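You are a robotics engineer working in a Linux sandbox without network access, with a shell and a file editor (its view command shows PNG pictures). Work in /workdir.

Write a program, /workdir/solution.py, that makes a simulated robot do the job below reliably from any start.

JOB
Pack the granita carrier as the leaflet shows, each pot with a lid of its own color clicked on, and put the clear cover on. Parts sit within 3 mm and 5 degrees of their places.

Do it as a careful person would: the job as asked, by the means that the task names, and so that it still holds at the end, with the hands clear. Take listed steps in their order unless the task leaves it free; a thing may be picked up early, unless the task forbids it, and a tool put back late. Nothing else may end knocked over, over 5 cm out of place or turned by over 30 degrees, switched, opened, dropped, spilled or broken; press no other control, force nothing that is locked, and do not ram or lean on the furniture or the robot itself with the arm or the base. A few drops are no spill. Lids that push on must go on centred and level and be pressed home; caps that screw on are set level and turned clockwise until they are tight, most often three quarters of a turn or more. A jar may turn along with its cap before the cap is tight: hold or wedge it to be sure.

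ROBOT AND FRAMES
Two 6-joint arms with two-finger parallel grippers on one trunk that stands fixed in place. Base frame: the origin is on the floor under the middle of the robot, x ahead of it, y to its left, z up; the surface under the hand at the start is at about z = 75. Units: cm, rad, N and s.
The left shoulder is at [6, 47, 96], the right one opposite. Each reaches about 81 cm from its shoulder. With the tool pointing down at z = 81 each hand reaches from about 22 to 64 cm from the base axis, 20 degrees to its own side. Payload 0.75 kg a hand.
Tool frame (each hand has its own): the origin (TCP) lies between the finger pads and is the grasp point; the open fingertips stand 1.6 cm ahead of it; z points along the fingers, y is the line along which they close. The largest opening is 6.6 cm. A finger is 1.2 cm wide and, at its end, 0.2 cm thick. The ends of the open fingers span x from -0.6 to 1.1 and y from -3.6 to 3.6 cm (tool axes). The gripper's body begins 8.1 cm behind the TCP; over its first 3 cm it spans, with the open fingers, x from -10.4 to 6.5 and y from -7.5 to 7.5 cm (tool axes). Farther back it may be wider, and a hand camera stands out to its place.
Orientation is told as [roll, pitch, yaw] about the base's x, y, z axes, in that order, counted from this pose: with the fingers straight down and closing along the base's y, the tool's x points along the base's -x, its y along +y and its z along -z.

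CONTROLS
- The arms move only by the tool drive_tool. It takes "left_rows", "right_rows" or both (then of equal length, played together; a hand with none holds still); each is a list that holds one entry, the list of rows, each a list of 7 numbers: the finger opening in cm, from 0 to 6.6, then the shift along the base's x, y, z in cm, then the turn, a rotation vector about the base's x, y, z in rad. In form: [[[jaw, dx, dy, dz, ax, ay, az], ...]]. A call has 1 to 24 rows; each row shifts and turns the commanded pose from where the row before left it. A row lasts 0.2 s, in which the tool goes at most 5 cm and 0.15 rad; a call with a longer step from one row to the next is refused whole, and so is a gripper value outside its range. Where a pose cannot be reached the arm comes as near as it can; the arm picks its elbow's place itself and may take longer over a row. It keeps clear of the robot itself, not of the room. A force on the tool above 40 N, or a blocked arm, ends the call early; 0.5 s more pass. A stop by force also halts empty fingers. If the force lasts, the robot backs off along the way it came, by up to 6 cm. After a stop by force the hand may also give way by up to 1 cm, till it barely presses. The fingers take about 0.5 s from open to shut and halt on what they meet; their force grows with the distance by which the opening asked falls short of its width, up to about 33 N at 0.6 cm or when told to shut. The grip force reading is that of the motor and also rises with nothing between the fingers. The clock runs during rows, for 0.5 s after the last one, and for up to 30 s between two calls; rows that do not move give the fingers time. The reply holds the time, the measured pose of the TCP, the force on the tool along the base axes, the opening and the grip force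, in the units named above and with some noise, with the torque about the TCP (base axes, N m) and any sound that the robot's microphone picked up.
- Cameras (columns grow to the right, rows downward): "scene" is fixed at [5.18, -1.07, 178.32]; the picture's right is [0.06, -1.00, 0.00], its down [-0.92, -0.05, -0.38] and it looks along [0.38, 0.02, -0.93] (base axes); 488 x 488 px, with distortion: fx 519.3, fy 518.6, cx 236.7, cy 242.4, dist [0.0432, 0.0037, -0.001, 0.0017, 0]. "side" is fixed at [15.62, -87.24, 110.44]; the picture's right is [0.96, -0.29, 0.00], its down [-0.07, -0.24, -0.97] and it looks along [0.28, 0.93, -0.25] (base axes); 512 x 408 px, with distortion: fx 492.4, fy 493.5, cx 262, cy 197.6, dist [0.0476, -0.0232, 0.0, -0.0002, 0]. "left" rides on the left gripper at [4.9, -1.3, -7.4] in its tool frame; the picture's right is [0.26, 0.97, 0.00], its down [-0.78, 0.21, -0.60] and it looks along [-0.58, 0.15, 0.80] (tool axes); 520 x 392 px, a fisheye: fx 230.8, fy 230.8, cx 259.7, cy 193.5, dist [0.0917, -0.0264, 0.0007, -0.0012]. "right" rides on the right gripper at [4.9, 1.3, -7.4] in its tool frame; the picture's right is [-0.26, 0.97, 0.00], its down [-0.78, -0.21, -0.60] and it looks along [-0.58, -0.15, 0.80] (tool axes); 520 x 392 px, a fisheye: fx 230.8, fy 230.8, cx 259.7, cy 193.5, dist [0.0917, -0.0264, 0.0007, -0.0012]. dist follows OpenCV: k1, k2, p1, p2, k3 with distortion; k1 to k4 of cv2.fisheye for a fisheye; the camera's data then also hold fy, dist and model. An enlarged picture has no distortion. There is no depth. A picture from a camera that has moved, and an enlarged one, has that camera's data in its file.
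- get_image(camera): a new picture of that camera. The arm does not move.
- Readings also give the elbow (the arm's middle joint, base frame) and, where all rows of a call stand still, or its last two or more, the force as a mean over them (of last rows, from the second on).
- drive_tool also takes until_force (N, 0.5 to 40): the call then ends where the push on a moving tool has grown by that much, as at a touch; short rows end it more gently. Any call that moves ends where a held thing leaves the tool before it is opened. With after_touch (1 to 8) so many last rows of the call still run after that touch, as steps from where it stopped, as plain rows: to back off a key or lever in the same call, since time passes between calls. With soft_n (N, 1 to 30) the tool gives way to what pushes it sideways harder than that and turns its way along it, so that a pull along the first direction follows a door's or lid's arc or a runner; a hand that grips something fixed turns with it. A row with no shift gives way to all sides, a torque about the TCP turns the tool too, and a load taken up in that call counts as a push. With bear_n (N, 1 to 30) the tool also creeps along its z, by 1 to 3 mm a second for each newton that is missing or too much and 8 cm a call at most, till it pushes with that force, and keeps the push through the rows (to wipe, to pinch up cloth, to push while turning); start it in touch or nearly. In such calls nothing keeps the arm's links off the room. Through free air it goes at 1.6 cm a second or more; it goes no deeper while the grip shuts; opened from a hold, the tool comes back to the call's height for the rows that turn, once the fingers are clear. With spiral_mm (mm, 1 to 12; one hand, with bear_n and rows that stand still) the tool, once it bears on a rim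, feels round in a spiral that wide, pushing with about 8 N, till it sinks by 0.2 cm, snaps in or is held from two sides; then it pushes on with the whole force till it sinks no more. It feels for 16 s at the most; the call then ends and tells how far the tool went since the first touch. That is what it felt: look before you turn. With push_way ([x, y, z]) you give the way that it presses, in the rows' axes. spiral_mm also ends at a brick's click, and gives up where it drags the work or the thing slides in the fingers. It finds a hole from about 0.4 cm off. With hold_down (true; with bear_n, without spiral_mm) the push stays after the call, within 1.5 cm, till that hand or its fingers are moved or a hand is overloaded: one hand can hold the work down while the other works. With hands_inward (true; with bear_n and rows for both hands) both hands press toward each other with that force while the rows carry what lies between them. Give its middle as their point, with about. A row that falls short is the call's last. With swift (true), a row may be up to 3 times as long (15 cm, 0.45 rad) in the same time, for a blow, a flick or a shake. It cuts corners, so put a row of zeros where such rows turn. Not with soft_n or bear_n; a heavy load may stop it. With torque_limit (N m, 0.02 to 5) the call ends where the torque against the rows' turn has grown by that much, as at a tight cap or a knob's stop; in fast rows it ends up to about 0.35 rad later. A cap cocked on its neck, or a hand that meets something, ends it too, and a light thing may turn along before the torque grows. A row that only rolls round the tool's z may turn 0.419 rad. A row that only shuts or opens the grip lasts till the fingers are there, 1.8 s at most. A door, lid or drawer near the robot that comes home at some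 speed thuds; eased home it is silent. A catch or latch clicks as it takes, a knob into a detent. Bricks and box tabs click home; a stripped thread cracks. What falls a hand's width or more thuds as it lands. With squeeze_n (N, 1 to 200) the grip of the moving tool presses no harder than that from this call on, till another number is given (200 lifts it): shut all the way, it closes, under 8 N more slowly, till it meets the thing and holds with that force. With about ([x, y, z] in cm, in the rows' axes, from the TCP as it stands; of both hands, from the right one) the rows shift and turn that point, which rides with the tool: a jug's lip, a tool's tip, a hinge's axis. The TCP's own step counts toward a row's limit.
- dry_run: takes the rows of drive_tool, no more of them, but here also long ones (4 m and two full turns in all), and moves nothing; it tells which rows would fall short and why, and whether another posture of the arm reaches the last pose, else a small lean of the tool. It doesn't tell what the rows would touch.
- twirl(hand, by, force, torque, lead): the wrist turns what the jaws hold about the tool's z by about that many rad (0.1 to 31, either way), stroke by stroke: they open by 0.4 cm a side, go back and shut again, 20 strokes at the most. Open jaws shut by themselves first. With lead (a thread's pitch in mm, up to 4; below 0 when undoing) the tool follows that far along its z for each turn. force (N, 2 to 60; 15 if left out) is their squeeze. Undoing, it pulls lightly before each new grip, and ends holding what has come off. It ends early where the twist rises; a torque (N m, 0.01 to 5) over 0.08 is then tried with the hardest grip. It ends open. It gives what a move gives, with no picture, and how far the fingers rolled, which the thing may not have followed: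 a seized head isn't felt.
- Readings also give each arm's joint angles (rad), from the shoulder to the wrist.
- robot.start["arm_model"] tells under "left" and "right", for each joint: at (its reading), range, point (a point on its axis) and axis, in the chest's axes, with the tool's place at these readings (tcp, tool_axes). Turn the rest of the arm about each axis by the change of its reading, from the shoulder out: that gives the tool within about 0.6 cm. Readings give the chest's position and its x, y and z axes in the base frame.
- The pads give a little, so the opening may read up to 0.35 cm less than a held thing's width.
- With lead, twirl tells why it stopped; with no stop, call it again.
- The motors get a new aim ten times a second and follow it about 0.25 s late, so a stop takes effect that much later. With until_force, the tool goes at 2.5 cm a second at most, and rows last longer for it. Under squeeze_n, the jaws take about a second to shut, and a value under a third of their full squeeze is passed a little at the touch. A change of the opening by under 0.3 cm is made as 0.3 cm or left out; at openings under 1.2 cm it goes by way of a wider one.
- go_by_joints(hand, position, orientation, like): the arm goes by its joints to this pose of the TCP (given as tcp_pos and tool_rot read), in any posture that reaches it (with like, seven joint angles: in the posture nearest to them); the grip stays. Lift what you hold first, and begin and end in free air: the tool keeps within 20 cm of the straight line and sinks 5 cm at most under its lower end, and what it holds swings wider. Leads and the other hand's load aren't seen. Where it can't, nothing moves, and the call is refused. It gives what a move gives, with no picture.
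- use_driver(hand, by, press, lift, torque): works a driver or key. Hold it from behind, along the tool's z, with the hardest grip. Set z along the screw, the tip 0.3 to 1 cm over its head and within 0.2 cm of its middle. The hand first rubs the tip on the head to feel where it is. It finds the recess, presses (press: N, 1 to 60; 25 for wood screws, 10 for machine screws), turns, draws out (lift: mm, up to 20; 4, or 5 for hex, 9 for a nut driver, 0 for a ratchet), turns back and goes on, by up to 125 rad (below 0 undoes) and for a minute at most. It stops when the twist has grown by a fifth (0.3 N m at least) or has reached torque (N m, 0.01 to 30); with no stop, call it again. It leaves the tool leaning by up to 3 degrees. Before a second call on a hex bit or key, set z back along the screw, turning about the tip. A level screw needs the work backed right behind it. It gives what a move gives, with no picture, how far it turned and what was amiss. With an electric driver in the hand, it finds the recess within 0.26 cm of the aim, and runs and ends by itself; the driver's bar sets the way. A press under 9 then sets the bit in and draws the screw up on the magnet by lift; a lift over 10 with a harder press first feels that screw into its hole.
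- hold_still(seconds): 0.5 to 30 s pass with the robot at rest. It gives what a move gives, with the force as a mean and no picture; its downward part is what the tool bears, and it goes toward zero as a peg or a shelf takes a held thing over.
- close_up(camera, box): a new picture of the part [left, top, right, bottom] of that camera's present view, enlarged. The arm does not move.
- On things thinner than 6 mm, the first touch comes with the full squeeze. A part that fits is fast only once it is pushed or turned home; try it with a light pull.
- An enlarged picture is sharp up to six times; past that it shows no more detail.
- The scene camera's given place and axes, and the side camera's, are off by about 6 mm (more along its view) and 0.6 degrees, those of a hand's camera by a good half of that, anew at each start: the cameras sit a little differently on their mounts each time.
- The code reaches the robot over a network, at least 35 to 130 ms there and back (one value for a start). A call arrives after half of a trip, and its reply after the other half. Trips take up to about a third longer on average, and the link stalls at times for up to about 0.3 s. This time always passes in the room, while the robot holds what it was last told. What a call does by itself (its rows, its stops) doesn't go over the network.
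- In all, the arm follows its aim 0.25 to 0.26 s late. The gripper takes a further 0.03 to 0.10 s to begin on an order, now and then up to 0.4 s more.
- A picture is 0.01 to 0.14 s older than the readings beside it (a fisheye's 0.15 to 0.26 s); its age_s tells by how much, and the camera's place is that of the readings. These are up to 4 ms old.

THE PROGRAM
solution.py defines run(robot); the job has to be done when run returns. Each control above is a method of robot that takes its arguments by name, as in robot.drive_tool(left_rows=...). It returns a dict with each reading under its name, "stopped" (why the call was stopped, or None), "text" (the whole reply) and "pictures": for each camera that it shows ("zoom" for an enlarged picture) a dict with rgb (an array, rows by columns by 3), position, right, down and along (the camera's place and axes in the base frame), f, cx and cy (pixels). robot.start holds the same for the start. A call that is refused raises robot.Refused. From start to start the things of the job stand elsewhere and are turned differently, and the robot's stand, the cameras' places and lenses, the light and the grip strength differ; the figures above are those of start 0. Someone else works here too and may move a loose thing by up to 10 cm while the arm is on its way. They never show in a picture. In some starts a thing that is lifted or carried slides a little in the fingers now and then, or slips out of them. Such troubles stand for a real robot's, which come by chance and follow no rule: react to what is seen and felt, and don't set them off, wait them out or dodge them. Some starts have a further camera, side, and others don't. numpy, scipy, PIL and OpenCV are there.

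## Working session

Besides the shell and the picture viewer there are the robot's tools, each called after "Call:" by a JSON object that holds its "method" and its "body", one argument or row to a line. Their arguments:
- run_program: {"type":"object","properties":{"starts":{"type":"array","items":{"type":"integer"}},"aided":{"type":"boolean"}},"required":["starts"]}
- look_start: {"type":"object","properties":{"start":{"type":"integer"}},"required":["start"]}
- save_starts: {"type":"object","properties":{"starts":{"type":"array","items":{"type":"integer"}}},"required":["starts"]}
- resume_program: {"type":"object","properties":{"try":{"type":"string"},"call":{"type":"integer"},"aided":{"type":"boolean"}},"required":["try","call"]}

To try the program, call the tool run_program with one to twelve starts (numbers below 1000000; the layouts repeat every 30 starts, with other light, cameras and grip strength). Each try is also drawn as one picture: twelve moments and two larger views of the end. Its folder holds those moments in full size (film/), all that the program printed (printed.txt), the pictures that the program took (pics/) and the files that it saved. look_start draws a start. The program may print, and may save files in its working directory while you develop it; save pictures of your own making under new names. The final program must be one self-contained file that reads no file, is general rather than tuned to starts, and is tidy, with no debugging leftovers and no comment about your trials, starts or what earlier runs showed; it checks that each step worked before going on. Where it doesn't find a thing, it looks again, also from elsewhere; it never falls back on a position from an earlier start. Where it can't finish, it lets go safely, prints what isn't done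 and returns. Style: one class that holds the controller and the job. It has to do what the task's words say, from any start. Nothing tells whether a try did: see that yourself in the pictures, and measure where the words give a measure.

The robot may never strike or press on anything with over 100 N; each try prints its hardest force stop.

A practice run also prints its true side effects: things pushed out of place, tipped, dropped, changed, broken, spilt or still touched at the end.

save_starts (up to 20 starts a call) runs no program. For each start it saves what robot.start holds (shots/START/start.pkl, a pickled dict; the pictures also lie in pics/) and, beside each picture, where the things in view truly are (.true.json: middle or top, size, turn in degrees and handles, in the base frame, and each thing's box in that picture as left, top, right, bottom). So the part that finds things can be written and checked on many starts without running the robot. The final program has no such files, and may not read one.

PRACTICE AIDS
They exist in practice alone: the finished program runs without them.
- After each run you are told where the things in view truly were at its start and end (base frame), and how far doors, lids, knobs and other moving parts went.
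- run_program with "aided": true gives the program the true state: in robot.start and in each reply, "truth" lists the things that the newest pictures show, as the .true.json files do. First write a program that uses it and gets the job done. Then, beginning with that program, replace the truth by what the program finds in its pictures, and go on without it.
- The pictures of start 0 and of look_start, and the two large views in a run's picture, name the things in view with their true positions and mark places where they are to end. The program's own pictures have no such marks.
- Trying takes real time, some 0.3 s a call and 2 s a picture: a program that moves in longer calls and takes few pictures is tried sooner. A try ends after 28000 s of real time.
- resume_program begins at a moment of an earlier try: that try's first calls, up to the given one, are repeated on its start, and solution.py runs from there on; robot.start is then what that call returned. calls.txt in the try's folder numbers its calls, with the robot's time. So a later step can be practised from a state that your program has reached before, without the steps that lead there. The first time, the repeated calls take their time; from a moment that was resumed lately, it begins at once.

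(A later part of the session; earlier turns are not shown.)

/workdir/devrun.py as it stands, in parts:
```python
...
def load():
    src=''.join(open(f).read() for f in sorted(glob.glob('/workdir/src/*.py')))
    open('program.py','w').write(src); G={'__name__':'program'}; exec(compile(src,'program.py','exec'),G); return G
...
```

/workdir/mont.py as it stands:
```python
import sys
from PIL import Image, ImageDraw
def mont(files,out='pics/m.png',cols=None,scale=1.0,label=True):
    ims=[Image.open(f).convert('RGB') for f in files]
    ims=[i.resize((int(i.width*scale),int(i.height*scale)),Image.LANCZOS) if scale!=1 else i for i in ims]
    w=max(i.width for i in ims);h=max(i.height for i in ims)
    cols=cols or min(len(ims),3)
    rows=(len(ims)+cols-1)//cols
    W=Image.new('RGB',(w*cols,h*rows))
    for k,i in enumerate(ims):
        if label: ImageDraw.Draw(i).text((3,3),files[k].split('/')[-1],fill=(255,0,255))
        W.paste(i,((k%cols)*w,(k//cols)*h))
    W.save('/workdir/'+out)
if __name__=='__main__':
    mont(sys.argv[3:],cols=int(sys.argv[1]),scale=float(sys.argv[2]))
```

Call:
{"method": "run_program", "body": {
  "starts": [180,181,182,183,184,185,186,187,188,189,190,191]
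}}

```text
start 180: the program ran to its end; ended at 1765 s after 988 calls; force stops 3, the hardest at 41 N; side effects: none; picture: runs/060_start180/film.png
truly, at the start (base frame, cm): carrier base middle [52.5, -5.1, 77.1], turned -99.0 degrees; long divider middle [38.1, -2.7, 77.8], turned -92.0 degrees; short divider middle [33.5, 4.1, 77.8], turned -92.0 degrees; freezer pack middle [40.1, -21.9, 78.1], turned -3.0 degrees; short divider middle [33.1, -9.1, 77.8], turned -92.0 degrees; freezer pack middle [55.3, -22.1, 78.1], turned -1.0 degrees; spoon packet middle [28.3, -17.0, 77.8], turned -97.0 degrees; granita pot middle [49.7, 24.2, 77.7], turned -93.0 degrees; granita pot middle [62.3, 16.7, 77.7], turned 164.0 degrees; granita pot middle [53.9, 38.8, 77.7], turned -65.0 degrees; granita pot middle [52.1, 17.1, 77.7], turned -83.0 degrees; granita pot middle [56.8, 26.6, 77.7], turned 162.0 degrees; granita pot middle [70.5, 21.2, 77.7], turned 48.0 degrees; carrier cover middle [44.7, -34.5, 79.3], turned -2.0 degrees; pot lid middle [42.4, 39.1, 75.8], turned -5.0 degrees; pot lid middle [30.5, 17.9, 75.8], turned -89.0 degrees
truly, at the end (base frame, cm): carrier base middle [52.1, -4.6, 77.1], turned -102.0 degrees; long divider middle [51.1, -4.4, 77.6], turned -102.0 degrees; short divider middle [50.4, -7.3, 77.6], turned 168.0 degrees; freezer pack middle [53.3, 5.5, 79.1], turned 168.0 degrees; short divider middle [51.6, -1.5, 77.6], turned -12.0 degrees; freezer pack middle [49.0, -14.3, 79.1], turned -12.0 degrees; spoon packet middle [58.1, -5.7, 78.8], turned 78.0 degrees; granita pot middle [48.0, -3.7, 78.7], turned -92.0 degrees; granita pot middle [54.1, -5.1, 78.7], turned 124.0 degrees; granita pot middle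 [49.3, 2.1, 78.7], turned -168.0 degrees; granita pot middle [52.8, -11.0, 78.7], turned -134.0 degrees; granita pot middle [55.2, 0.8, 78.7], turned 62.0 degrees; granita pot middle [47.0, -9.5, 78.7], turned 29.0 degrees; carrier cover middle [44.7, -34.5, 79.3], turned -2.0 degrees; pot lid middle [42.4, 39.1, 75.8], turned -5.0 degrees; pot lid middle [54.1, -5.1, 81.7], turned -101.0 degrees
Gave up: the fingers met something beside the red lid. Not packed: red lid, yellow lid, yellow lid, green lid, cover.

start 181: the program ran to its end; ended at 1483 s after 1010 calls; force stops 0; side effects: none; picture: runs/060_start181/film.png
truly, at the start (base frame, cm): carrier base middle [49.5, -2.2, 77.1], turned -90.0 degrees; long divider middle [34.4, -10.0, 77.8], turned -84.0 degrees; short divider middle [29.0, -3.9, 77.8], turned -84.0 degrees; freezer pack middle [56.3, -19.8, 78.1], turned 165.0 degrees; short divider middle [30.3, -17.0, 77.8], turned -84.0 degrees; freezer pack middle [63.1, -9.3, 78.1], turned -86.0 degrees; spoon packet middle [30.2, -38.6, 77.8], turned 129.0 degrees; granita pot middle [49.3, 25.6, 77.7], turned 178.0 degrees; granita pot middle [59.8, 15.6, 77.7], turned 109.0 degrees; granita pot middle [62.5, 40.3, 77.7], turned -11.0 degrees; granita pot middle [48.6, 17.4, 77.7], turned -29.0 degrees; granita pot middle [71.9, 25.5, 77.7], turned 115.0 degrees; granita pot middle [56.8, 24.9, 77.7], turned -112.0 degrees; carrier cover middle [49.6, -35.3, 79.3], turned 2.0 degrees; pot lid middle [38.9, 36.0, 75.8], turned -60.0 degrees; pot lid middle [32.1, 12.1, 75.8], turned -91.0 degrees
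truly, at the end (base frame, cm): carrier base middle [49.5, -2.2, 77.1], turned -90.0 degrees; long divider middle [48.4, -2.2, 77.6], turned -90.0 degrees; short divider middle [48.5, -5.2, 77.6], turned 180.0 degrees; freezer pack middle [48.5, -12.4, 79.1], turned 180.0 degrees; short divider middle [48.4, 0.7, 77.6], turned 0.0 degrees; freezer pack middle [48.6, 7.9, 79.1], turned 0.0 degrees; spoon packet middle [55.5, -2.3, 78.8], turned -91.0 degrees; granita pot middle [45.5, -2.2, 78.7], turned -163.0 degrees; granita pot middle [45.4, -8.3, 78.7], turned 120.0 degrees; granita pot middle [51.5, -8.2, 78.7], turned -1.0 degrees; granita pot middle [45.4, 3.8, 78.7], turned -49.0 degrees; granita pot middle [51.5, 3.8, 78.7], turned -153.0 degrees; granita pot middle [51.5, -2.2, 78.7], turned -170.0 degrees; carrier cover middle [49.6, -2.2, 82.5], turned 90.0 degrees; pot lid middle [51.5, 3.8, 81.7], turned -30.0 degrees; pot lid middle [45.4, -8.3, 81.7], turned -101.0 degrees

start 182: the program ran to its end; ended at 2054 s after 1256 calls; force stops 0; side effects: none; picture: runs/060_start182/film.png
truly, at the start (base frame, cm): carrier base middle [58.5, -5.8, 77.1], turned -85.0 degrees; long divider middle [44.7, -3.6, 77.8], turned -89.0 degrees; short divider middle [39.8, 3.0, 77.8], turned -89.0 degrees; freezer pack middle [30.7, -35.8, 78.1], turned -89.0 degrees; short divider middle [39.9, -10.2, 77.8], turned -89.0 degrees; freezer pack middle [61.3, -25.2, 78.1], turned 3.0 degrees; spoon packet middle [38.1, -33.0, 77.8], turned 101.0 degrees; granita pot middle [55.7, 25.9, 77.7], turned -106.0 degrees; granita pot middle [65.7, 15.5, 77.7], turned -20.0 degrees; granita pot middle [73.1, 38.0, 77.7], turned 8.0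 degrees; granita pot middle [56.0, 17.1, 77.7], turned -110.0 degrees; granita pot middle [53.4, 32.9, 77.7], turned -90.0 degrees; granita pot middle [72.1, 28.8, 77.7], turned -106.0 degrees; carrier cover middle [63.0, -36.3, 79.3], turned 0.0 degrees; pot lid middle [44.1, 37.1, 75.8], turned 44.0 degrees; pot lid middle [34.5, 17.2, 75.8], turned -88.0 degrees
truly, at the end (base frame, cm): carrier base middle [56.6, -7.5, 77.1], turned -84.0 degrees; long divider middle [55.6, -7.6, 77.6], turned -84.0 degrees; short divider middle [55.9, -10.6, 77.6], turned -174.0 degrees; freezer pack middle [56.8, -17.7, 79.1], turned -175.0 degrees; short divider middle [55.3, -4.6, 77.6], turned -174.0 degrees; freezer pack middle [54.6, 2.5, 79.1], turned -174.0 degrees; spoon packet middle [62.7, -6.9, 78.8], turned 96.0 degrees; granita pot middle [52.5, -7.8, 78.7], turned 170.0 degrees; granita pot middle [53.4, -13.9, 78.7], turned -62.0 degrees; granita pot middle [52.0, -2.0, 78.7], turned -120.0 degrees; granita pot middle [59.3, -13.3, 78.7], turned 85.0 degrees; granita pot middle [58.0, -1.3, 78.7], turned -164.0 degrees; granita pot middle [58.6, -7.3, 78.7], turned -107.0 degrees; carrier cover middle [56.6, -7.4, 82.5], turned 96.0 degrees; pot lid middle [58.0, -1.3, 81.7], turned 91.0 degrees; pot lid middle [53.4, -13.9, 81.7], turned -81.0 degrees

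start 183: the program ran to its end; ended at 1373 s after 894 calls; force stops 0; side effects: none; picture: runs/060_start183/film.png
truly, at the start (base frame, cm): carrier base middle [54.4, 1.9, 77.1], turned -93.0 degrees; long divider middle [35.9, 1.1, 77.8], turned -101.0 degrees; short divider middle [32.4, 8.5, 77.8], turned -101.0 degrees; freezer pack middle [42.7, -16.5, 78.1], turned 15.0 degrees; short divider middle [29.9, -4.5, 77.8], turned -101.0 degrees; freezer pack middle [57.2, -14.9, 78.1], turned -10.0 degrees; spoon packet middle [29.5, -33.7, 77.8], turned 105.0 degrees; granita pot middle [47.7, 29.9, 77.7], turned -105.0 degrees; granita pot middle [60.6, 19.6, 77.7], turned -109.0 degrees; granita pot middle [74.7, 28.6, 77.7], turned 130.0 degrees; granita pot middle [52.9, 21.1, 77.7], turned -105.0 degrees; granita pot middle [55.7, 40.8, 77.7], turned -54.0 degrees; granita pot middle [56.3, 31.7, 77.7], turned 102.0 degrees; carrier cover middle [50.2, -29.5, 79.3], turned 1.0 degrees; pot lid middle [47.9, 39.7, 75.8], turned -86.0 degrees; pot lid middle [29.9, 20.9, 75.8], turned 101.0 degrees
truly, at the end (base frame, cm): carrier base middle [54.4, 1.9, 77.1], turned -93.0 degrees; long divider middle [53.3, 2.0, 77.6], turned -93.0 degrees; short divider middle [53.2, -1.1, 77.6], turned -3.0 degrees; freezer pack middle [53.8, 12.1, 79.1], turned 177.0 degrees; short divider middle [53.5, 4.9, 77.6], turned -3.0 degrees; freezer pack middle [52.8, -8.2, 79.1], turned -2.0 degrees; spoon packet middle [60.5, 1.5, 78.8], turned -93.0 degrees; granita pot middle [50.4, 2.2, 78.7], turned -78.0 degrees; granita pot middle [56.3, 1.9, 78.7], turned -91.0 degrees; granita pot middle [50.6, 8.1, 78.7], turned 47.0 degrees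; granita pot middle [56.0, -4.2, 78.7], turned -69.0 degrees; granita pot middle [56.6, 7.8, 78.7], turned -77.0 degrees; granita pot middle [50.0, -3.9, 78.7], turned 111.0 degrees; carrier cover middle [54.5, 1.8, 82.5], turned 87.0 degrees; pot lid middle [56.6, 7.8, 81.7], turned -78.0 degrees; pot lid middle [56.3, 1.9, 81.7], turned -171.0 degrees

start 184: the program ran to its end; ended at 1757 s after 1136 calls; force stops 0; side effects: none; picture: runs/060_start184/film.png
truly, at the start (base frame, cm): carrier base middle [59.7, -7.9, 77.1], turned -95.0 degrees; long divider middle [41.9, -8.0, 77.8], turned -90.0 degrees; short divider middle [37.1, -1.4, 77.8], turned -90.0 degrees; freezer pack middle [50.5, -28.0, 78.1], turned 14.0 degrees; short divider middle [37.1, -14.6, 77.8], turned -90.0 degrees; freezer pack middle [32.2, -22.9, 78.1], turned -101.0 degrees; spoon packet middle [33.7, -44.3, 77.8], turned -83.0 degrees; granita pot middle [55.7, 20.8, 77.7], turned -123.0 degrees; granita pot middle [65.9, 10.8, 77.7], turned 11.0 degrees; granita pot middle [71.4, 34.9, 77.7], turned 95.0 degrees; granita pot middle [53.4, 10.3, 77.7], turned -63.0 degrees; granita pot middle [54.3, 28.0, 77.7], turned -89.0 degrees; granita pot middle [64.5, 25.3, 77.7], turned 63.0 degrees; carrier cover middle [51.8, -43.2, 79.3], turned -2.0 degrees; pot lid middle [73.3, 24.3, 75.8], turned 178.0 degrees; pot lid middle [35.3, 11.3, 75.8], turned -105.0 degrees
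truly, at the end (base frame, cm): carrier base middle [59.7, -7.9, 77.1], turned -95.0 degrees; long divider middle [58.6, -7.8, 77.6], turned -95.0 degrees; short divider middle [58.4, -10.7, 77.6], turned 175.0 degrees; freezer pack middle [58.0, -17.9, 79.1], turned -5.0 degrees; short divider middle [58.9, -4.8, 77.6], turned -5.0 degrees; freezer pack middle [59.4, 2.4, 79.1], turned -4.0 degrees; spoon packet middle [65.7, -8.4, 78.8], turned -95.0 degrees; granita pot middle [62.0, -2.1, 78.7], turned -78.0 degrees; granita pot middle [55.2, -13.6, 78.7], turned 21.0 degrees; granita pot middle [56.1, -1.6, 78.7], turned 147.0 degrees; granita pot middle [60.9, -14.0, 78.7], turned -7.0 degrees; granita pot middle [55.6, -7.6, 78.7], turned -154.0 degrees; granita pot middle [61.5, -8.1, 78.7], turned 48.0 degrees; carrier cover middle [59.7, -7.8, 82.5], turned 85.0 degrees; pot lid middle [55.6, -7.6, 81.7], turned -106.0 degrees; pot lid middle [61.5, -8.1, 81.7], turned -151.0 degrees

start 185: the program ran to its end; ended at 1627 s after 1005 calls; force stops 0; side effects: none; picture: runs/060_start185/film.png
truly, at the start (base frame, cm): carrier base middle [51.3, -13.9, 77.1], turned -79.0 degrees; long divider middle [36.9, -13.0, 77.8], turned -90.0 degrees; short divider middle [32.1, -6.4, 77.8], turned -90.0 degrees; freezer pack middle [40.1, -31.5, 78.1], turned 172.0 degrees; short divider middle [32.1, -19.6, 77.8], turned -90.0 degrees; freezer pack middle [54.7, -30.8, 78.1], turned -5.0 degrees; spoon packet middle [33.5, -42.5, 77.8], turned 92.0 degrees; granita pot middle [60.7, 30.4, 77.7], turned -150.0 degrees; granita pot middle [59.3, 12.1, 77.7], turned 84.0 degrees; granita pot middle [74.6, 20.4, 77.7], turned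 -102.0 degrees; granita pot middle [49.7, 9.8, 77.7], turned -168.0 degrees; granita pot middle [50.1, 28.3, 77.7], turned -87.0 degrees; granita pot middle [61.3, 22.6, 77.7], turned -68.0 degrees; carrier cover middle [49.5, -43.9, 79.3], turned -1.0 degrees; pot lid middle [49.0, 18.3, 75.8], turned 6.0 degrees; pot lid middle [29.7, 6.0, 75.8], turned 142.0 degrees
truly, at the end (base frame, cm): carrier base middle [51.3, -13.8, 77.1], turned -79.0 degrees; long divider middle [50.2, -14.0, 77.6], turned -80.0 degrees; short divider middle [50.7, -17.0, 77.6], turned -169.0 degrees; freezer pack middle [48.4, -3.9, 79.1], turned -169.0 degrees; short divider middle [49.7, -11.0, 77.6], turned -169.0 degrees; freezer pack middle [52.2, -24.1, 79.1], turned 11.0 degrees; spoon packet middle [57.3, -12.7, 78.8], turned -79.0 degrees; granita pot middle [47.3, -14.6, 78.7], turned 91.0 degrees; granita pot middle [53.1, -13.6, 78.7], turned 27.0 degrees; granita pot middle [46.1, -8.7, 78.7], turned -50.0 degrees; granita pot middle [54.3, -19.4, 78.7], turned 113.0 degrees; granita pot middle [52.1, -7.6, 78.7], turned -113.0 degrees; granita pot middle [48.4, -20.6, 78.7], turned -137.0 degrees; carrier cover middle [51.3, -13.8, 82.5], turned 101.0 degrees; pot lid middle [52.1, -7.6, 81.7], turned -33.0 degrees; pot lid middle [48.4, -20.6, 81.7], turned 32.0 degrees

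start 186: the program ran to its end; ended at 1720 s after 1087 calls; force stops 0; side effects: none; picture: runs/060_start186/film.png
truly, at the start (base frame, cm): carrier base middle [54.7, -14.0, 77.1], turned -87.0 degrees; long divider middle [33.6, -8.2, 77.8], turned -88.0 degrees; short divider middle [28.6, -1.8, 77.8], turned -88.0 degrees; freezer pack middle [37.3, -29.0, 78.1], turned -1.0 degrees; short divider middle [29.0, -15.0, 77.8], turned -88.0 degrees; freezer pack middle [56.1, -31.0, 78.1], turned -14.0 degrees; spoon packet middle [31.1, -46.8, 77.8], turned 115.0 degrees; granita pot middle [67.3, 13.1, 77.7], turned -149.0 degrees; granita pot middle [58.5, 7.4, 77.7], turned -121.0 degrees; granita pot middle [64.7, 27.0, 77.7], turned -116.0 degrees; granita pot middle [49.6, 4.3, 77.7], turned 139.0 degrees; granita pot middle [53.0, 27.8, 77.7], turned 26.0 degrees; granita pot middle [58.2, 14.9, 77.7], turned -94.0 degrees; carrier cover middle [49.5, -44.0, 79.3], turned 3.0 degrees; pot lid middle [48.3, 12.8, 75.8], turned -116.0 degrees; pot lid middle [38.4, 25.9, 75.8], turned -81.0 degrees
truly, at the end (base frame, cm): carrier base middle [54.5, -14.1, 77.1], turned -87.0 degrees; long divider middle [53.4, -14.2, 77.6], turned -87.0 degrees; short divider middle [53.5, -17.2, 77.6], turned -177.0 degrees; freezer pack middle [54.0, -24.3, 79.1], turned 2.0 degrees; short divider middle [53.3, -11.1, 77.6], turned -177.0 degrees; freezer pack middle [53.1, -3.9, 79.1], turned 3.0 degrees; spoon packet middle [60.5, -13.9, 78.8], turned -87.0 degrees; granita pot middle [56.2, -8.1, 78.7], turned -127.0 degrees; granita pot middle [56.5, -14.1, 78.7], turned -148.0 degrees; granita pot middle [50.2, -8.4, 78.7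], turned -133.0 degrees; granita pot middle [56.8, -20.0, 78.7], turned 90.0 degrees; granita pot middle [50.4, -14.4, 78.7], turned -120.0 degrees; granita pot middle [50.7, -20.3, 78.7], turned 178.0 degrees; carrier cover middle [54.6, -14.1, 82.5], turned 93.0 degrees; pot lid middle [56.2, -8.1, 81.7], turned -104.0 degrees; pot lid middle [56.5, -14.1, 81.7], turned -170.0 degrees

start 187: the program ran to its end; ended at 1734 s after 1101 calls; force stops 0; side effects: none; picture: runs/060_start187/film.png
truly, at the start (base frame, cm): carrier base middle [49.0, -15.4, 77.1], turned -91.0 degrees; long divider middle [36.9, -13.0, 77.8], turned -90.0 degrees; short divider middle [32.1, -6.4, 77.8], turned -90.0 degrees; freezer pack middle [27.3, -19.7, 78.1], turned 84.0 degrees; short divider middle [32.1, -19.6, 77.8], turned -90.0 degrees; freezer pack middle [54.2, -32.8, 78.1], turned -2.0 degrees; spoon packet middle [39.6, -32.6, 77.8], turned -9.0 degrees; granita pot middle [50.2, 13.7, 77.7], turned -115.0 degrees; granita pot middle [58.7, 6.9, 77.7], turned -127.0 degrees; granita pot middle [76.4, 25.3, 77.7], turned 163.0 degrees; granita pot middle [48.8, 5.4, 77.7], turned -88.0 degrees; granita pot middle [47.8, 23.8, 77.7], turned -79.0 degrees; granita pot middle [67.0, 13.1, 77.7], turned 63.0 degrees; carrier cover middle [42.7, -46.7, 79.3], turned 4.0 degrees; pot lid middle [40.5, 23.5, 75.8], turned -90.0 degrees; pot lid middle [32.8, 6.2, 75.8], turned -103.0 degrees
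truly, at the end (base frame, cm): carrier base middle [48.9, -15.1, 77.1], turned -92.0 degrees; long divider middle [47.8, -15.1, 77.6], turned -92.0 degrees; short divider middle [47.7, -18.0, 77.6], turned 178.0 degrees; freezer pack middle [48.1, -4.8, 79.1], turned 179.0 degrees; short divider middle [47.8, -12.1, 77.6], turned 178.0 degrees; freezer pack middle [47.6, -25.2, 79.1], turned -1.0 degrees; spoon packet middle [54.9, -15.2, 78.8], turned 88.0 degrees; granita pot middle [44.9, -15.0, 78.7], turned 176.0 degrees; granita pot middle [44.6, -21.0, 78.7], turned 151.0 degrees; granita pot middle [44.9, -8.9, 78.7], turned 90.0 degrees; granita pot middle [50.6, -21.1, 78.7], turned -131.0 degrees; granita pot middle [51.0, -9.2, 78.7], turned -120.0 degrees; granita pot middle [50.9, -15.3, 78.7], turned 11.0 degrees; carrier cover middle [49.0, -15.0, 82.5], turned 88.0 degrees; pot lid middle [51.0, -9.2, 81.7], turned -132.0 degrees; pot lid middle [44.6, -21.0, 81.7], turned 146.0 degrees

start 188: the program ran to its end; ended at 1398 s after 925 calls; force stops 0; side effects: none; picture: runs/060_start188/film.png
truly, at the start (base frame, cm): carrier base middle [52.2, 2.2, 77.1], turned -93.0 degrees; long divider middle [39.4, -0.8, 77.8], turned -90.0 degrees; short divider middle [34.6, 5.8, 77.8], turned -90.0 degrees; freezer pack middle [34.2, -18.1, 78.1], turned 173.0 degrees; short divider middle [34.6, -7.4, 77.8], turned -90.0 degrees; freezer pack middle [56.6, -15.2, 78.1], turned -13.0 degrees; spoon packet middle [28.7, -30.5, 77.8], turned -95.0 degrees; granita pot middle [64.5, 43.9, 77.7], turned -135.0 degrees; granita pot middle [60.0, 21.2, 77.7], turned -86.0 degrees; granita pot middle [68.3, 31.2, 77.7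], turned -10.0 degrees; granita pot middle [50.9, 20.1, 77.7], turned -92.0 degrees; granita pot middle [56.0, 42.6, 77.7], turned -90.0 degrees; granita pot middle [48.0, 31.9, 77.7], turned 84.0 degrees; carrier cover middle [52.2, -30.5, 79.3], turned -4.0 degrees; pot lid middle [41.0, 35.6, 75.8], turned -92.0 degrees; pot lid middle [31.7, 19.7, 75.8], turned -77.0 degrees
truly, at the end (base frame, cm): carrier base middle [52.2, 2.2, 77.1], turned -93.0 degrees; long divider middle [51.1, 2.3, 77.6], turned -93.0 degrees; short divider middle [50.9, -0.7, 77.6], turned 177.0 degrees; freezer pack middle [51.8, 12.4, 79.1], turned -3.0 degrees; short divider middle [51.3, 5.2, 77.6], turned -3.0 degrees; freezer pack middle [50.6, -7.8, 79.1], turned -3.0 degrees; spoon packet middle [58.2, 1.9, 78.8], turned 87.0 degrees; granita pot middle [54.5, 8.1, 78.7], turned 152.0 degrees; granita pot middle [54.1, 2.2, 78.7], turned -79.0 degrees; granita pot middle [48.5, 8.3, 78.7], turned -106.0 degrees; granita pot middle [53.7, -3.8, 78.7], turned -76.0 degrees; granita pot middle [48.2, 2.4, 78.7], turned -104.0 degrees; granita pot middle [47.7, -3.5, 78.7], turned 100.0 degrees; carrier cover middle [52.3, 2.2, 82.5], turned 87.0 degrees; pot lid middle [48.2, 2.4, 81.7], turned -55.0 degrees; pot lid middle [54.1, 2.2, 81.7], turned -12.0 degrees

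start 189: the program ran to its end; ended at 1587 s after 994 calls; force stops 0; side effects: none; picture: runs/060_start189/film.png
truly, at the start (base frame, cm): carrier base middle [53.9, -14.9, 77.1], turned -99.0 degrees; long divider middle [36.3, -14.8, 77.8], turned -91.0 degrees; short divider middle [31.7, -8.1, 77.8], turned -91.0 degrees; freezer pack middle [38.6, -33.7, 78.1], turned 5.0 degrees; short divider middle [31.4, -21.3, 77.8], turned -91.0 degrees; freezer pack middle [53.8, -33.9, 78.1], turned 4.0 degrees; spoon packet middle [27.3, -39.2, 77.8], turned 92.0 degrees; granita pot middle [49.1, 20.0, 77.7], turned 156.0 degrees; granita pot middle [57.9, 8.5, 77.7], turned -176.0 degrees; granita pot middle [57.2, 18.1, 77.7], turned -96.0 degrees; granita pot middle [49.6, 5.1, 77.7], turned -37.0 degrees; granita pot middle [56.7, 25.1, 77.7], turned -87.0 degrees; granita pot middle [65.1, 22.8, 77.7], turned -54.0 degrees; carrier cover middle [47.6, -46.3, 79.3], turned -6.0 degrees; pot lid middle [41.0, 22.4, 75.8], turned -92.0 degrees; pot lid middle [33.3, 4.1, 75.8], turned -94.0 degrees
truly, at the end (base frame, cm): carrier base middle [53.9, -14.9, 77.1], turned -99.0 degrees; long divider middle [52.8, -14.7, 77.6], turned -99.0 degrees; short divider middle [52.4, -17.6, 77.6], turned 171.0 degrees; freezer pack middle [54.2, -4.6, 79.1], turned 171.0 degrees; short divider middle [53.3, -11.7, 77.6], turned 171.0 degrees; freezer pack middle [51.3, -24.8, 79.1], turned -9.0 degrees; spoon packet middle [59.9, -15.7, 78.8], turned 81.0 degrees; granita pot middle [50.0, -14.2, 78.7], turned 148.0 degrees; granita pot middle [49.1, -20.2, 78.7], turned 47.0 degrees; granita pot middle [50.8, -8.3, 78.7], turned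 -114.0 degrees; granita pot middle [54.9, -21.2, 78.7], turned -107.0 degrees; granita pot middle [56.6, -9.3, 78.7], turned -115.0 degrees; granita pot middle [55.9, -15.2, 78.7], turned -112.0 degrees; carrier cover middle [54.1, -14.8, 82.5], turned 81.0 degrees; pot lid middle [50.0, -14.2, 81.7], turned -142.0 degrees; pot lid middle [55.9, -15.2, 81.7], turned -104.0 degrees

start 190: the program ran to its end; ended at 1642 s after 990 calls; force stops 0; side effects: none; picture: runs/060_start190/film.png
truly, at the start (base frame, cm): carrier base middle [52.7, -13.8, 77.1], turned -82.0 degrees; long divider middle [38.3, -14.3, 77.8], turned -89.0 degrees; short divider middle [33.4, -7.7, 77.8], turned -89.0 degrees; freezer pack middle [41.9, -33.2, 78.1], turned 3.0 degrees; short divider middle [33.6, -20.9, 77.8], turned -89.0 degrees; freezer pack middle [54.7, -31.9, 78.1], turned -15.0 degrees; spoon packet middle [29.0, -39.5, 77.8], turned -78.0 degrees; granita pot middle [42.3, 6.9, 77.7], turned 30.0 degrees; granita pot middle [61.9, 4.9, 77.7], turned -77.0 degrees; granita pot middle [71.5, 11.4, 77.7], turned 96.0 degrees; granita pot middle [50.6, 5.7, 77.7], turned -73.0 degrees; granita pot middle [68.5, 27.4, 77.7], turned 130.0 degrees; granita pot middle [60.9, 16.1, 77.7], turned 92.0 degrees; carrier cover middle [49.1, -46.2, 79.3], turned 1.0 degrees; pot lid middle [42.9, 25.7, 75.8], turned 111.0 degrees; pot lid middle [34.5, 3.7, 75.8], turned -91.0 degrees
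truly, at the end (base frame, cm): carrier base middle [52.7, -13.8, 77.1], turned -82.0 degrees; long divider middle [51.6, -13.9, 77.6], turned -82.0 degrees; short divider middle [52.0, -16.9, 77.6], turned -173.0 degrees; freezer pack middle [53.1, -24.0, 79.1], turned 7.0 degrees; short divider middle [51.3, -10.9, 77.6], turned -172.0 degrees; freezer pack middle [50.5, -3.7, 79.1], turned 7.0 degrees; spoon packet middle [58.7, -13.0, 78.8], turned -82.0 degrees; granita pot middle [48.6, -14.4, 78.7], turned -62.0 degrees; granita pot middle [54.7, -13.6, 78.7], turned 140.0 degrees; granita pot middle [47.8, -8.3, 78.7], turned 43.0 degrees; granita pot middle [55.3, -19.6, 78.7], turned -137.0 degrees; granita pot middle [53.8, -7.7, 78.7], turned 9.0 degrees; granita pot middle [49.4, -20.3, 78.7], turned -41.0 degrees; carrier cover middle [52.8, -13.8, 82.5], turned 97.0 degrees; pot lid middle [53.8, -7.7, 81.7], turned 119.0 degrees; pot lid middle [49.4, -20.3, 81.7], turned 165.0 degrees

start 191: the program ran to its end; ended at 1333 s after 901 calls; force stops 0; side effects: none; picture: runs/060_start191/film.png
truly, at the start (base frame, cm): carrier base middle [51.8, -2.0, 77.1], turned -96.0 degrees; long divider middle [36.8, -1.8, 77.8], turned -89.0 degrees; short divider middle [31.9, 4.7, 77.8], turned -89.0 degrees; freezer pack middle [40.7, -23.5, 78.1], turned 15.0 degrees; short divider middle [32.1, -8.5, 77.8], turned -89.0 degrees; freezer pack middle [58.9, -22.8, 78.1], turned 21.0 degrees; spoon packet middle [29.2, -39.0, 77.8], turned 87.0 degrees; granita pot middle [50.4, 27.8, 77.7], turned -103.0 degrees; granita pot middle [59.8, 17.6, 77.7], turned -115.0 degrees; granita pot middle [57.7, 37.9, 77.7],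 turned 44.0 degrees; granita pot middle [51.2, 16.5, 77.7], turned -77.0 degrees; granita pot middle [49.9, 34.5, 77.7], turned -2.0 degrees; granita pot middle [62.2, 28.9, 77.7], turned -104.0 degrees; carrier cover middle [45.7, -37.1, 79.3], turned -2.0 degrees; pot lid middle [43.2, 38.9, 75.8], turned -90.0 degrees; pot lid middle [31.7, 16.5, 75.8], turned -79.0 degrees
truly, at the end (base frame, cm): carrier base middle [51.7, -2.1, 77.1], turned -96.0 degrees; long divider middle [50.6, -2.0, 77.6], turned -96.0 degrees; short divider middle [50.4, -4.9, 77.6], turned 174.0 degrees; freezer pack middle [51.5, 8.2, 79.1], turned 175.0 degrees; short divider middle [50.9, 1.0, 77.6], turned -6.0 degrees; freezer pack middle [49.7, -12.0, 79.1], turned -6.0 degrees; spoon packet middle [57.7, -2.7, 78.8], turned 84.0 degrees; granita pot middle [54.3, 3.7, 78.7], turned -108.0 degrees; granita pot middle [53.6, -2.2, 78.7], turned -90.0 degrees; granita pot middle [53.0, -8.2, 78.7], turned 80.0 degrees; granita pot middle [48.3, 4.4, 78.7], turned -110.0 degrees; granita pot middle [47.7, -1.7, 78.7], turned 24.0 degrees; granita pot middle [47.1, -7.6, 78.7], turned -99.0 degrees; carrier cover middle [51.8, -2.0, 82.5], turned -96.0 degrees; pot lid middle [47.7, -1.7, 81.7], turned -65.0 degrees; pot lid middle [53.6, -2.2, 81.7], turned -14.0 degrees
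```

```bash
cd /workdir; cp solution.py good_060.py; grep -n -i -E "stop|thud|slip|snap|click" runs/060_start180/calls.txt | cut -c1-200 | tail -30; wc -l runs/060_start180/calls.txt; ls runs/060_start180/pics/*.png | tail -75 | xargs -n1 basename | tr '\n' ' '; cat rk.py | head -30
```

```text
988 runs/060_start180/calls.txt
661_left.png 666_scene.png 667_zoom.png 669_left.png 671_left.png 680_left.png 691_right.png 693_right.png 702_right.png 703_zoom.png 718_left.png 720_left.png 728_left.png 729_zoom.png 746_left.png 748_left.png 758_left.png 771_right.png 773_right.png 781_right.png 782_zoom.png 801_zoom.png 804_right.png 806_right.png 815_right.png 816_zoom.png 818_right.png 819_zoom.png 849_zoom.png 852_left.png 854_left.png 858_scene.png 859_zoom.png 860_zoom.png 863_left.png 865_left.png 870_scene.png 871_zoom.png 872_zoom.png 875_right.png 877_right.png 884_right.png 885_zoom.png 887_right.png 888_zoom.png 922_zoom.png 924_right.png 927_right.png 946_zoom.png 948_left.png 952_scene.png 953_zoom.png 954_zoom.png 957_left.png 962_scene.png 963_zoom.png 964_zoom.png 966_left.png 968_left.png 972_scene.png 973_zoom.png 974_zoom.png 975_zoom.png 976_zoom.png 977_zoom.png 978_zoom.png 979_zoom.png 980_zoom.png 981_zoom.png 984_left.png 989_scene.png 990_zoom.png 991_zoom.png 994_left.png 996_left.png from off import *
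def views_of(run):
    calls=pickle.load(open(f'runs/{run}/calls.pkl','rb'))
    files=sorted((f for f in glob.glob(f'runs/{run}/pics/*.json') if not os.path.basename(f).startswith('000')),key=lambda f:int(os.path.basename(f).split('_')[0]))
    idx=[i for i,c in enumerate(calls) if c[0] in('get_image','close_up')]
    assert len(idx)==len(files),(len(idx),len(files))
    return calls,dict(zip(idx,files))
def view_at(P,calls,files,i):
    j=max(k for k in range(i) if 'left_tcp_pos' in calls[k][2]); 
    for a in P.arms: a.fix=np.eye(4)
    P.take_readings(calls[j][2]); name=calls[i][1]['camera']; cam=P.scene if name=='scene' else P.arms[name=='right'].camera
    p=json.load(open(files[i])); p['rgb']=cv2.imread(files[i][:-4]+'png')[:,:,::-1].copy(); v=make_view(p,cam); v.tint=cam.tint; return v
if __name__=='__main__':
    run=sys.argv[1]; calls,files=views_of(run); st=int(sys.argv[2]); P=load(run,st); ims=[]
    for i in [k for k in files if k>=st][:2]:
        v=view_at(P,calls,files,i); ims.append(drawn(v,P.in_sight(),[P.rack]+[t for t in P.things if t.parent is P.rack],2)[:560,200:900])
    sheet(ims,2)
```

View /workdir/runs/060_start180/film.png

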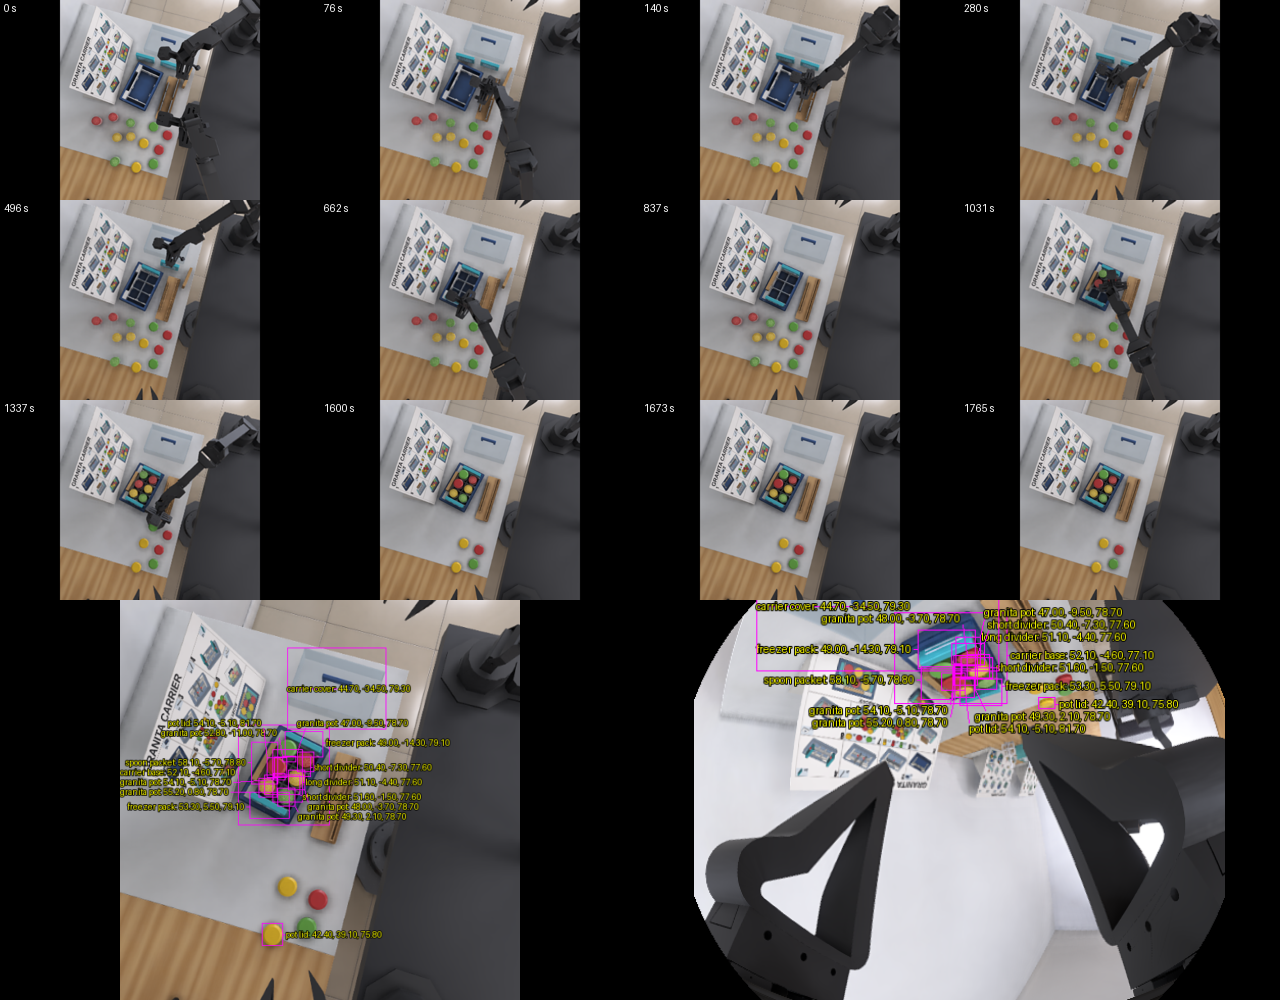

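```bash
cd /workdir; cat devrun.py | sed -n 1,200p | cut -c1-220; python3 - <<'EOF'
import pickle
c=pickle.load(open('/workdir/runs/060_start180/calls.pkl','rb'))
print(len(c), c[0][0], list(c[0][2].keys()))
for i,(n,k,r) in enumerate(c):
    if isinstance(r,dict) and r.get('stopped'): print(i,n,r['stopped'],r.get('left_tcp_pos'),r.get('left_contact_force'))
EOF
```

```text
"""development harness: loads the sources, records every call"""
import os
os.environ['OMP_NUM_THREADS']=os.environ['OPENBLAS_NUM_THREADS']='1'
import glob,pickle,time,traceback,cv2,numpy as np
def load():
    src=''.join(open(f).read() for f in sorted(glob.glob('/workdir/src/*.py')))
    open('program.py','w').write(src); G={'__name__':'program'}; exec(compile(src,'program.py','exec'),G); return G
class Tap:
    def __init__(s,robot,log=None): s._r=robot; s.start=robot.start; s.Refused=robot.Refused; s.calls=[]; s.last=robot.start; s.log=log; s.truth={}
    def __getattr__(s,n):
        f=getattr(s._r,n)
        def call(**k):
            r=f(**k); s.calls.append((n,k,{a:b for a,b in r.items() if a!='pictures'}))
            if 'time' in r: s.last=r
            if 'truth' in r and r.get('pictures'): s.truth=r['truth']
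            if s.log:
                if r.get('stopped'): s.log('   STOP',r['stopped'])
                for line in r['text'].split('\n'):
                    if any(w in line.lower() for w in('sound','heard','click','thud')): s.log('   SOUND',line[:150])
            return r
        return call
class Dbg:
    """logs, and draws every fit"""
    def __init__(s,G):
        s.G=G; s.out=open('log.txt','w',buffering=1); s.n=0; s.tap=None; os.makedirs('dbg',exist_ok=True); np.set_printoptions(precision=2,suppress=True,linewidth=200)
    def log(s,*a): print('%4d'%(len(s.tap.calls) if s.tap else 0),*['%.2f'%x if isinstance(x,float) else x for x in a],file=s.out)
    def draw(s,view,things,targets,tag,scale=1):
        G=s.G; im=np.clip(view.rgb,0,255).astype(np.uint8)[:,:,::-1].copy()
        if scale!=1: im=cv2.resize(im,None,fx=scale,fy=scale,interpolation=cv2.INTER_CUBIC)
        for t in targets:
            e=G['trace'](view,t,view.only or things,3) if G['among'](t,view.only or things) else None
            if e:
                uv=G['pixels'](view,G['apply'](G['world'](t),e.points)); ok=((abs(G['misfit'](e,[])[0])<e.near)&(e.score>0)).any(1)
                for u,o in zip(uv,ok): cv2.circle(im,tuple(np.round(((u+.5)*scale-.5)*4).astype(int)),3,(0,255,0) if o else (255,0,255),-1,cv2.LINE_AA,2)
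        s.n+=1; cv2.putText(im,'%d %s'%(s.n,tag),(3,14),0,.5,(0,0,255),1,cv2.LINE_AA); cv2.imwrite('dbg/%03d.jpg'%s.n,im); return s.n
def state(P):
    import copy
    drop=('view','lens','robot')
    objs={}
    def enc(x):
        if type(x).__name__=='SimpleNamespace':
            if id(x) not in objs:
                objs[id(x)]=None; objs[id(x)]={k:enc(v) for k,v in vars(x).items() if k not in('view','lens','shape','hull','points')}
            return ('@',id(x))
        if isinstance(x,list): return [enc(v) for v in x]
        if isinstance(x,tuple): return tuple(enc(v) for v in x)
        return x
    root={k:enc(v) for k,v in vars(P).items() if k!='robot' and not callable(v)}
    return root,objs
def restore(G,st,start):
    root,objs=st; R={k:G['Record']() for k in objs}
    def dec(x):
        if isinstance(x,tuple) and len(x)==2 and isinstance(x[0],str) and x[0]=='@': return R[x[1]]
        if isinstance(x,list): return [dec(v) for v in x]
        if isinstance(x,tuple): return tuple(dec(v) for v in x)
        return x
    for k,o in objs.items(): vars(R[k]).update({a:dec(b) for a,b in o.items()})
    P=G['Packer'].__new__(G['Packer']); vars(P).update({a:dec(b) for a,b in root.items()})
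    for t in P.things: vars(t).update(G['kind'](t.name,t.colour,getattr(t,'stance',(0,1,2)))); vars(t).setdefault('original',None); vars(t).setdefault('astray',False)
    for arm in P.arms:
        arm.tool.shape=G['hand_body'](); arm.senses=np.array([-arm.side,1,1,-arm.side,1,-arm.side])
        for s,a,b,c in zip((-1,1),arm.tips,arm.roots,arm.limbs): a.shape,b.shape,c.shape=G['finger_tip'](s),G['finger_root'](s),G['limb'](30.)
    for cam in [P.scene]+[a.camera for a in P.arms]: cam.lens=G['make_view'](start[cam.name],cam)
    return P
def instrument(G,P,D,robot,base=0):
    U=np.array([10,10,10,57.3,57.3,57.3]); P.note=lambda *a:D.log(*[x*U if getattr(x,'shape',0)==(6,) else x for x in a])
    ob,pack=P.observe,P.advance; os.makedirs('states',exist_ok=True)
    def observe(arm,views,targets,free,*a,**k):
        before=[n.T.copy() for n,_ in free]; T0=arm.reckoned; r=ob(arm,views,targets,free,*a,**k)
        ns=[D.draw(v,P.in_sight(),targets,G['label'](targets[0])) for v in views] if not (targets[0] is P.carrier or targets[0] is P.rack and arm.held) else []
        if ns or not arm.held or r.share[0]<.6: D.log('  obs',ns,'share',r.share,'n',r.found.astype(int),'fix',G['gap'](T0,arm.tool.T)*U,*[x for (n,_),b in zip(free,before) for x in(getattr(n,'name','?')[:5],G['twist'](G
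        return r
    P.show=lambda views,targets:D.log('  show',[D.draw(v,P.in_sight(),targets,G['label'](targets[0])) for v in views])
    def pack_(*a):
        n=base+len(D.tap.calls); pickle.dump((state(P),P._lenses),open('states/%04d.pkl'%n,'wb')); D.log('PACK step',P.done,'call',n,'t %.0f'%(time.time()-D.t0)); return pack(*a)
    P.observe,P.advance=observe,pack_
def main(robot,resume=None,body=None):
    G=load(); D=Dbg(G); D.t0=time.time(); D.tap=tap=Tap(robot,D.log)
    if resume:
        st,lenses=pickle.load(open(resume,'rb')); P=restore(G,st,lenses); P.robot=tap; P.doubted=[]; P.take_readings(robot.start) if 'left_tcp_pos' in robot.start else [setattr(a,'reckoned',np.linalg.inv(a.fix)@a.tool.T)
    else:
        P=G['Packer'](tap); lenses={k:{a:(b if a!='rgb' else np.zeros(b.shape,np.uint8)[:,:,:1]) for a,b in p.items()} for k,p in robot.start['pictures'].items()}
    P.__class__._lenses=lenses
    instrument(G,P,D,tap,int(resume[-8:-4]) if resume else 0)
    try: body(G,P,D) if body else P.run()
    except Exception: D.log(traceback.format_exc()[-1500:]); print('EXC',traceback.format_exc()[-200:])
    D.log('END t %.0f'%(time.time()-D.t0)); pickle.dump(tap.calls,open('calls.pkl','wb'))Traceback (most recent call last):
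  File "<stdin>", line 2, in <module>
FileNotFoundError: [Errno 2] No such file or directory: '/workdir/runs/060_start180/calls.pkl'
```

Call:
{"method": "save_starts", "body": {
  "starts": [180]
}}

```text
shots/180: start.pkl, pics/000_scene.true.json, pics/000_right.true.json, pics/000_left.true.json, pics/000_side.true.json
```

```bash
cd /workdir; ls runs/060_start180; sed -n '845,870p;944,988p' runs/060_start180/calls.txt | cut -c1-260; cat runs/060_start180/pics/852_left.json | head -c 700
```

```text
calls.txt
film
film.png
pics
printed.txt
solution.py
845 1467.4 s drive_tool
846 1468.5 s drive_tool
847 1469.5 s drive_tool
848 1470.5 s drive_tool
849 1471.5 s drive_tool
850 1472.4 s drive_tool
851 1473.4 s drive_tool
852 1474.4 s drive_tool
853 1475.4 s drive_tool
854 1476.5 s drive_tool
855 1477.5 s drive_tool
856 1478.5 s drive_tool
857 1479.5 s drive_tool
858 1480.4 s drive_tool
859 1481.4 s drive_tool
860 1482.4 s drive_tool
861 1483.3 s drive_tool
862 1484.3 s drive_tool
863 1486.3 s drive_tool
864 1488.1 s drive_tool
865 1492.5 s drive_tool
866 1493.3 s go_by_joints
867 1493.4 s close_up
868 1499.3 s drive_tool
869 1499.3 s get_image
870 1501.1 s drive_tool
944 1673.1 s go_by_joints
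945 1673.2 s get_image
946 1674.8 s close_up
947 1676.3 s close_up
948 1689.8 s drive_tool
949 1689.8 s get_image
950 1691.9 s drive_tool
951 1692.0 s get_image
952 1693.2 s drive_tool
953 1697.4 s drive_tool
954 1698.3 s go_by_joints
955 1698.4 s get_image
956 1699.9 s close_up
957 1703.2 s close_up
958 1704.5 s close_up
959 1705.4 s close_up
960 1706.1 s close_up
961 1706.8 s close_up
962 1707.6 s close_up
963 1708.9 s close_up
964 1709.5 s close_up
965 1722.7 s drive_tool
966 1722.8 s get_image
967 1724.6 s drive_tool
968 1724.7 s get_image
969 1725.9 s drive_tool
970 1726.9 s drive_tool
971 1728.1 s drive_tool
972 1732.5 s drive_tool
973 1733.4 s go_by_joints
974 1733.5 s get_image
975 1734.8 s close_up
976 1736.2 s close_up
977 1750.8 s drive_tool
978 1751.8 s drive_tool
979 1751.8 s get_image
980 1753.3 s drive_tool
981 1753.4 s get_image
982 1754.6 s drive_tool
983 1755.6 s drive_tool
984 1756.6 s drive_tool
985 1757.6 s drive_tool
986 1763.0 s drive_tool
987 1764.0 s drive_tool
988 1764.8 s go_by_joints
{"position": [35.39, 25.14, 84.3], "right": [0.8062, -0.5743, -0.1428], "down": [-0.0933, -0.3616, 0.9276], "along": [-0.5844, -0.7345, -0.3451], "f": 230.8, "cx": 259.7, "cy": 193.5, "fy": 230.8, "dist": [0.0917, -0.0264, 0.0007, -0.0012], "model": "fisheye", "age_s": 0.218}
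```

```bash
cd /workdir; R=runs/060_start180/pics; python3 mont.py 3 0.9 $R/852_left.png $R/854_left.png $R/865_left.png $R/948_left.png $R/968_left.png $R/996_left.png
```

```text
(no output)
```

View /workdir/pics/m.png

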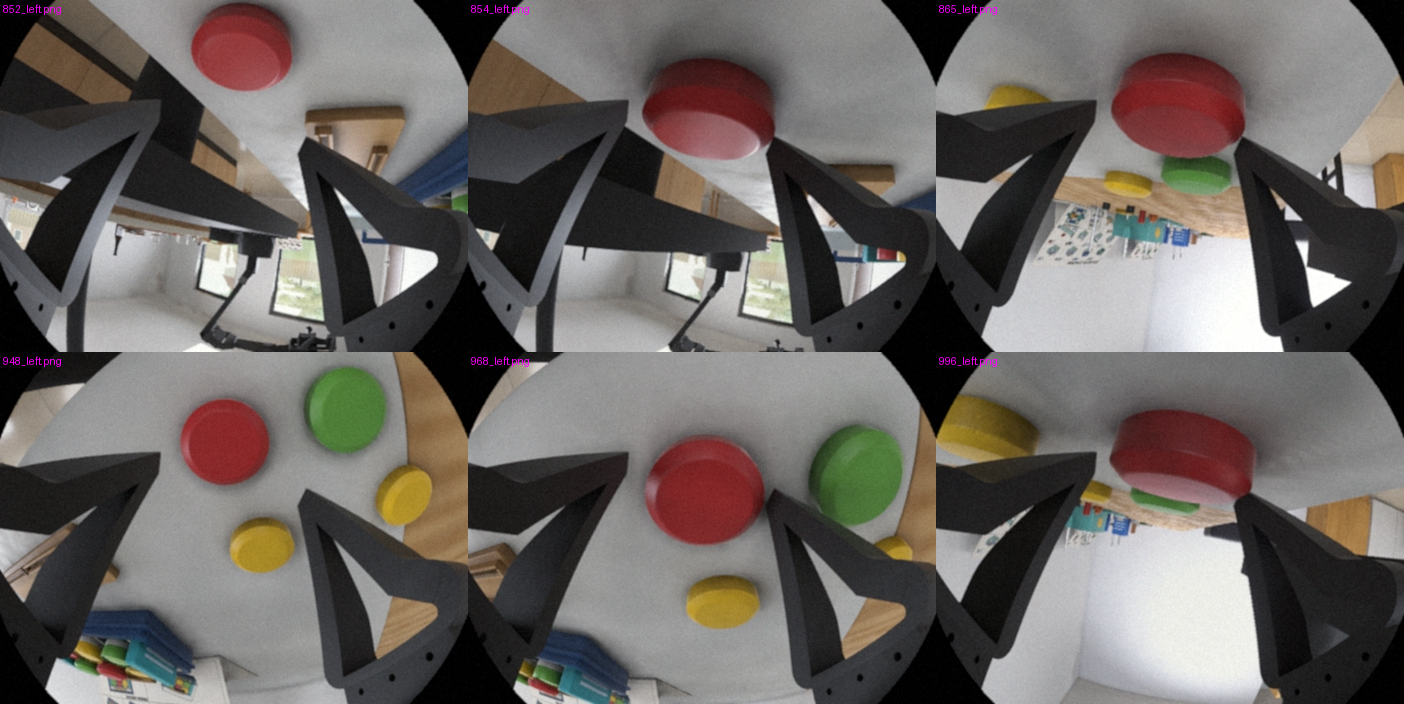

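```bash
cd /workdir; cp stub.py solution.py; cat stub.py
```

```text
import sys; sys.path.insert(0,'/workdir')
import devrun
def run(robot): devrun.main(robot)
```

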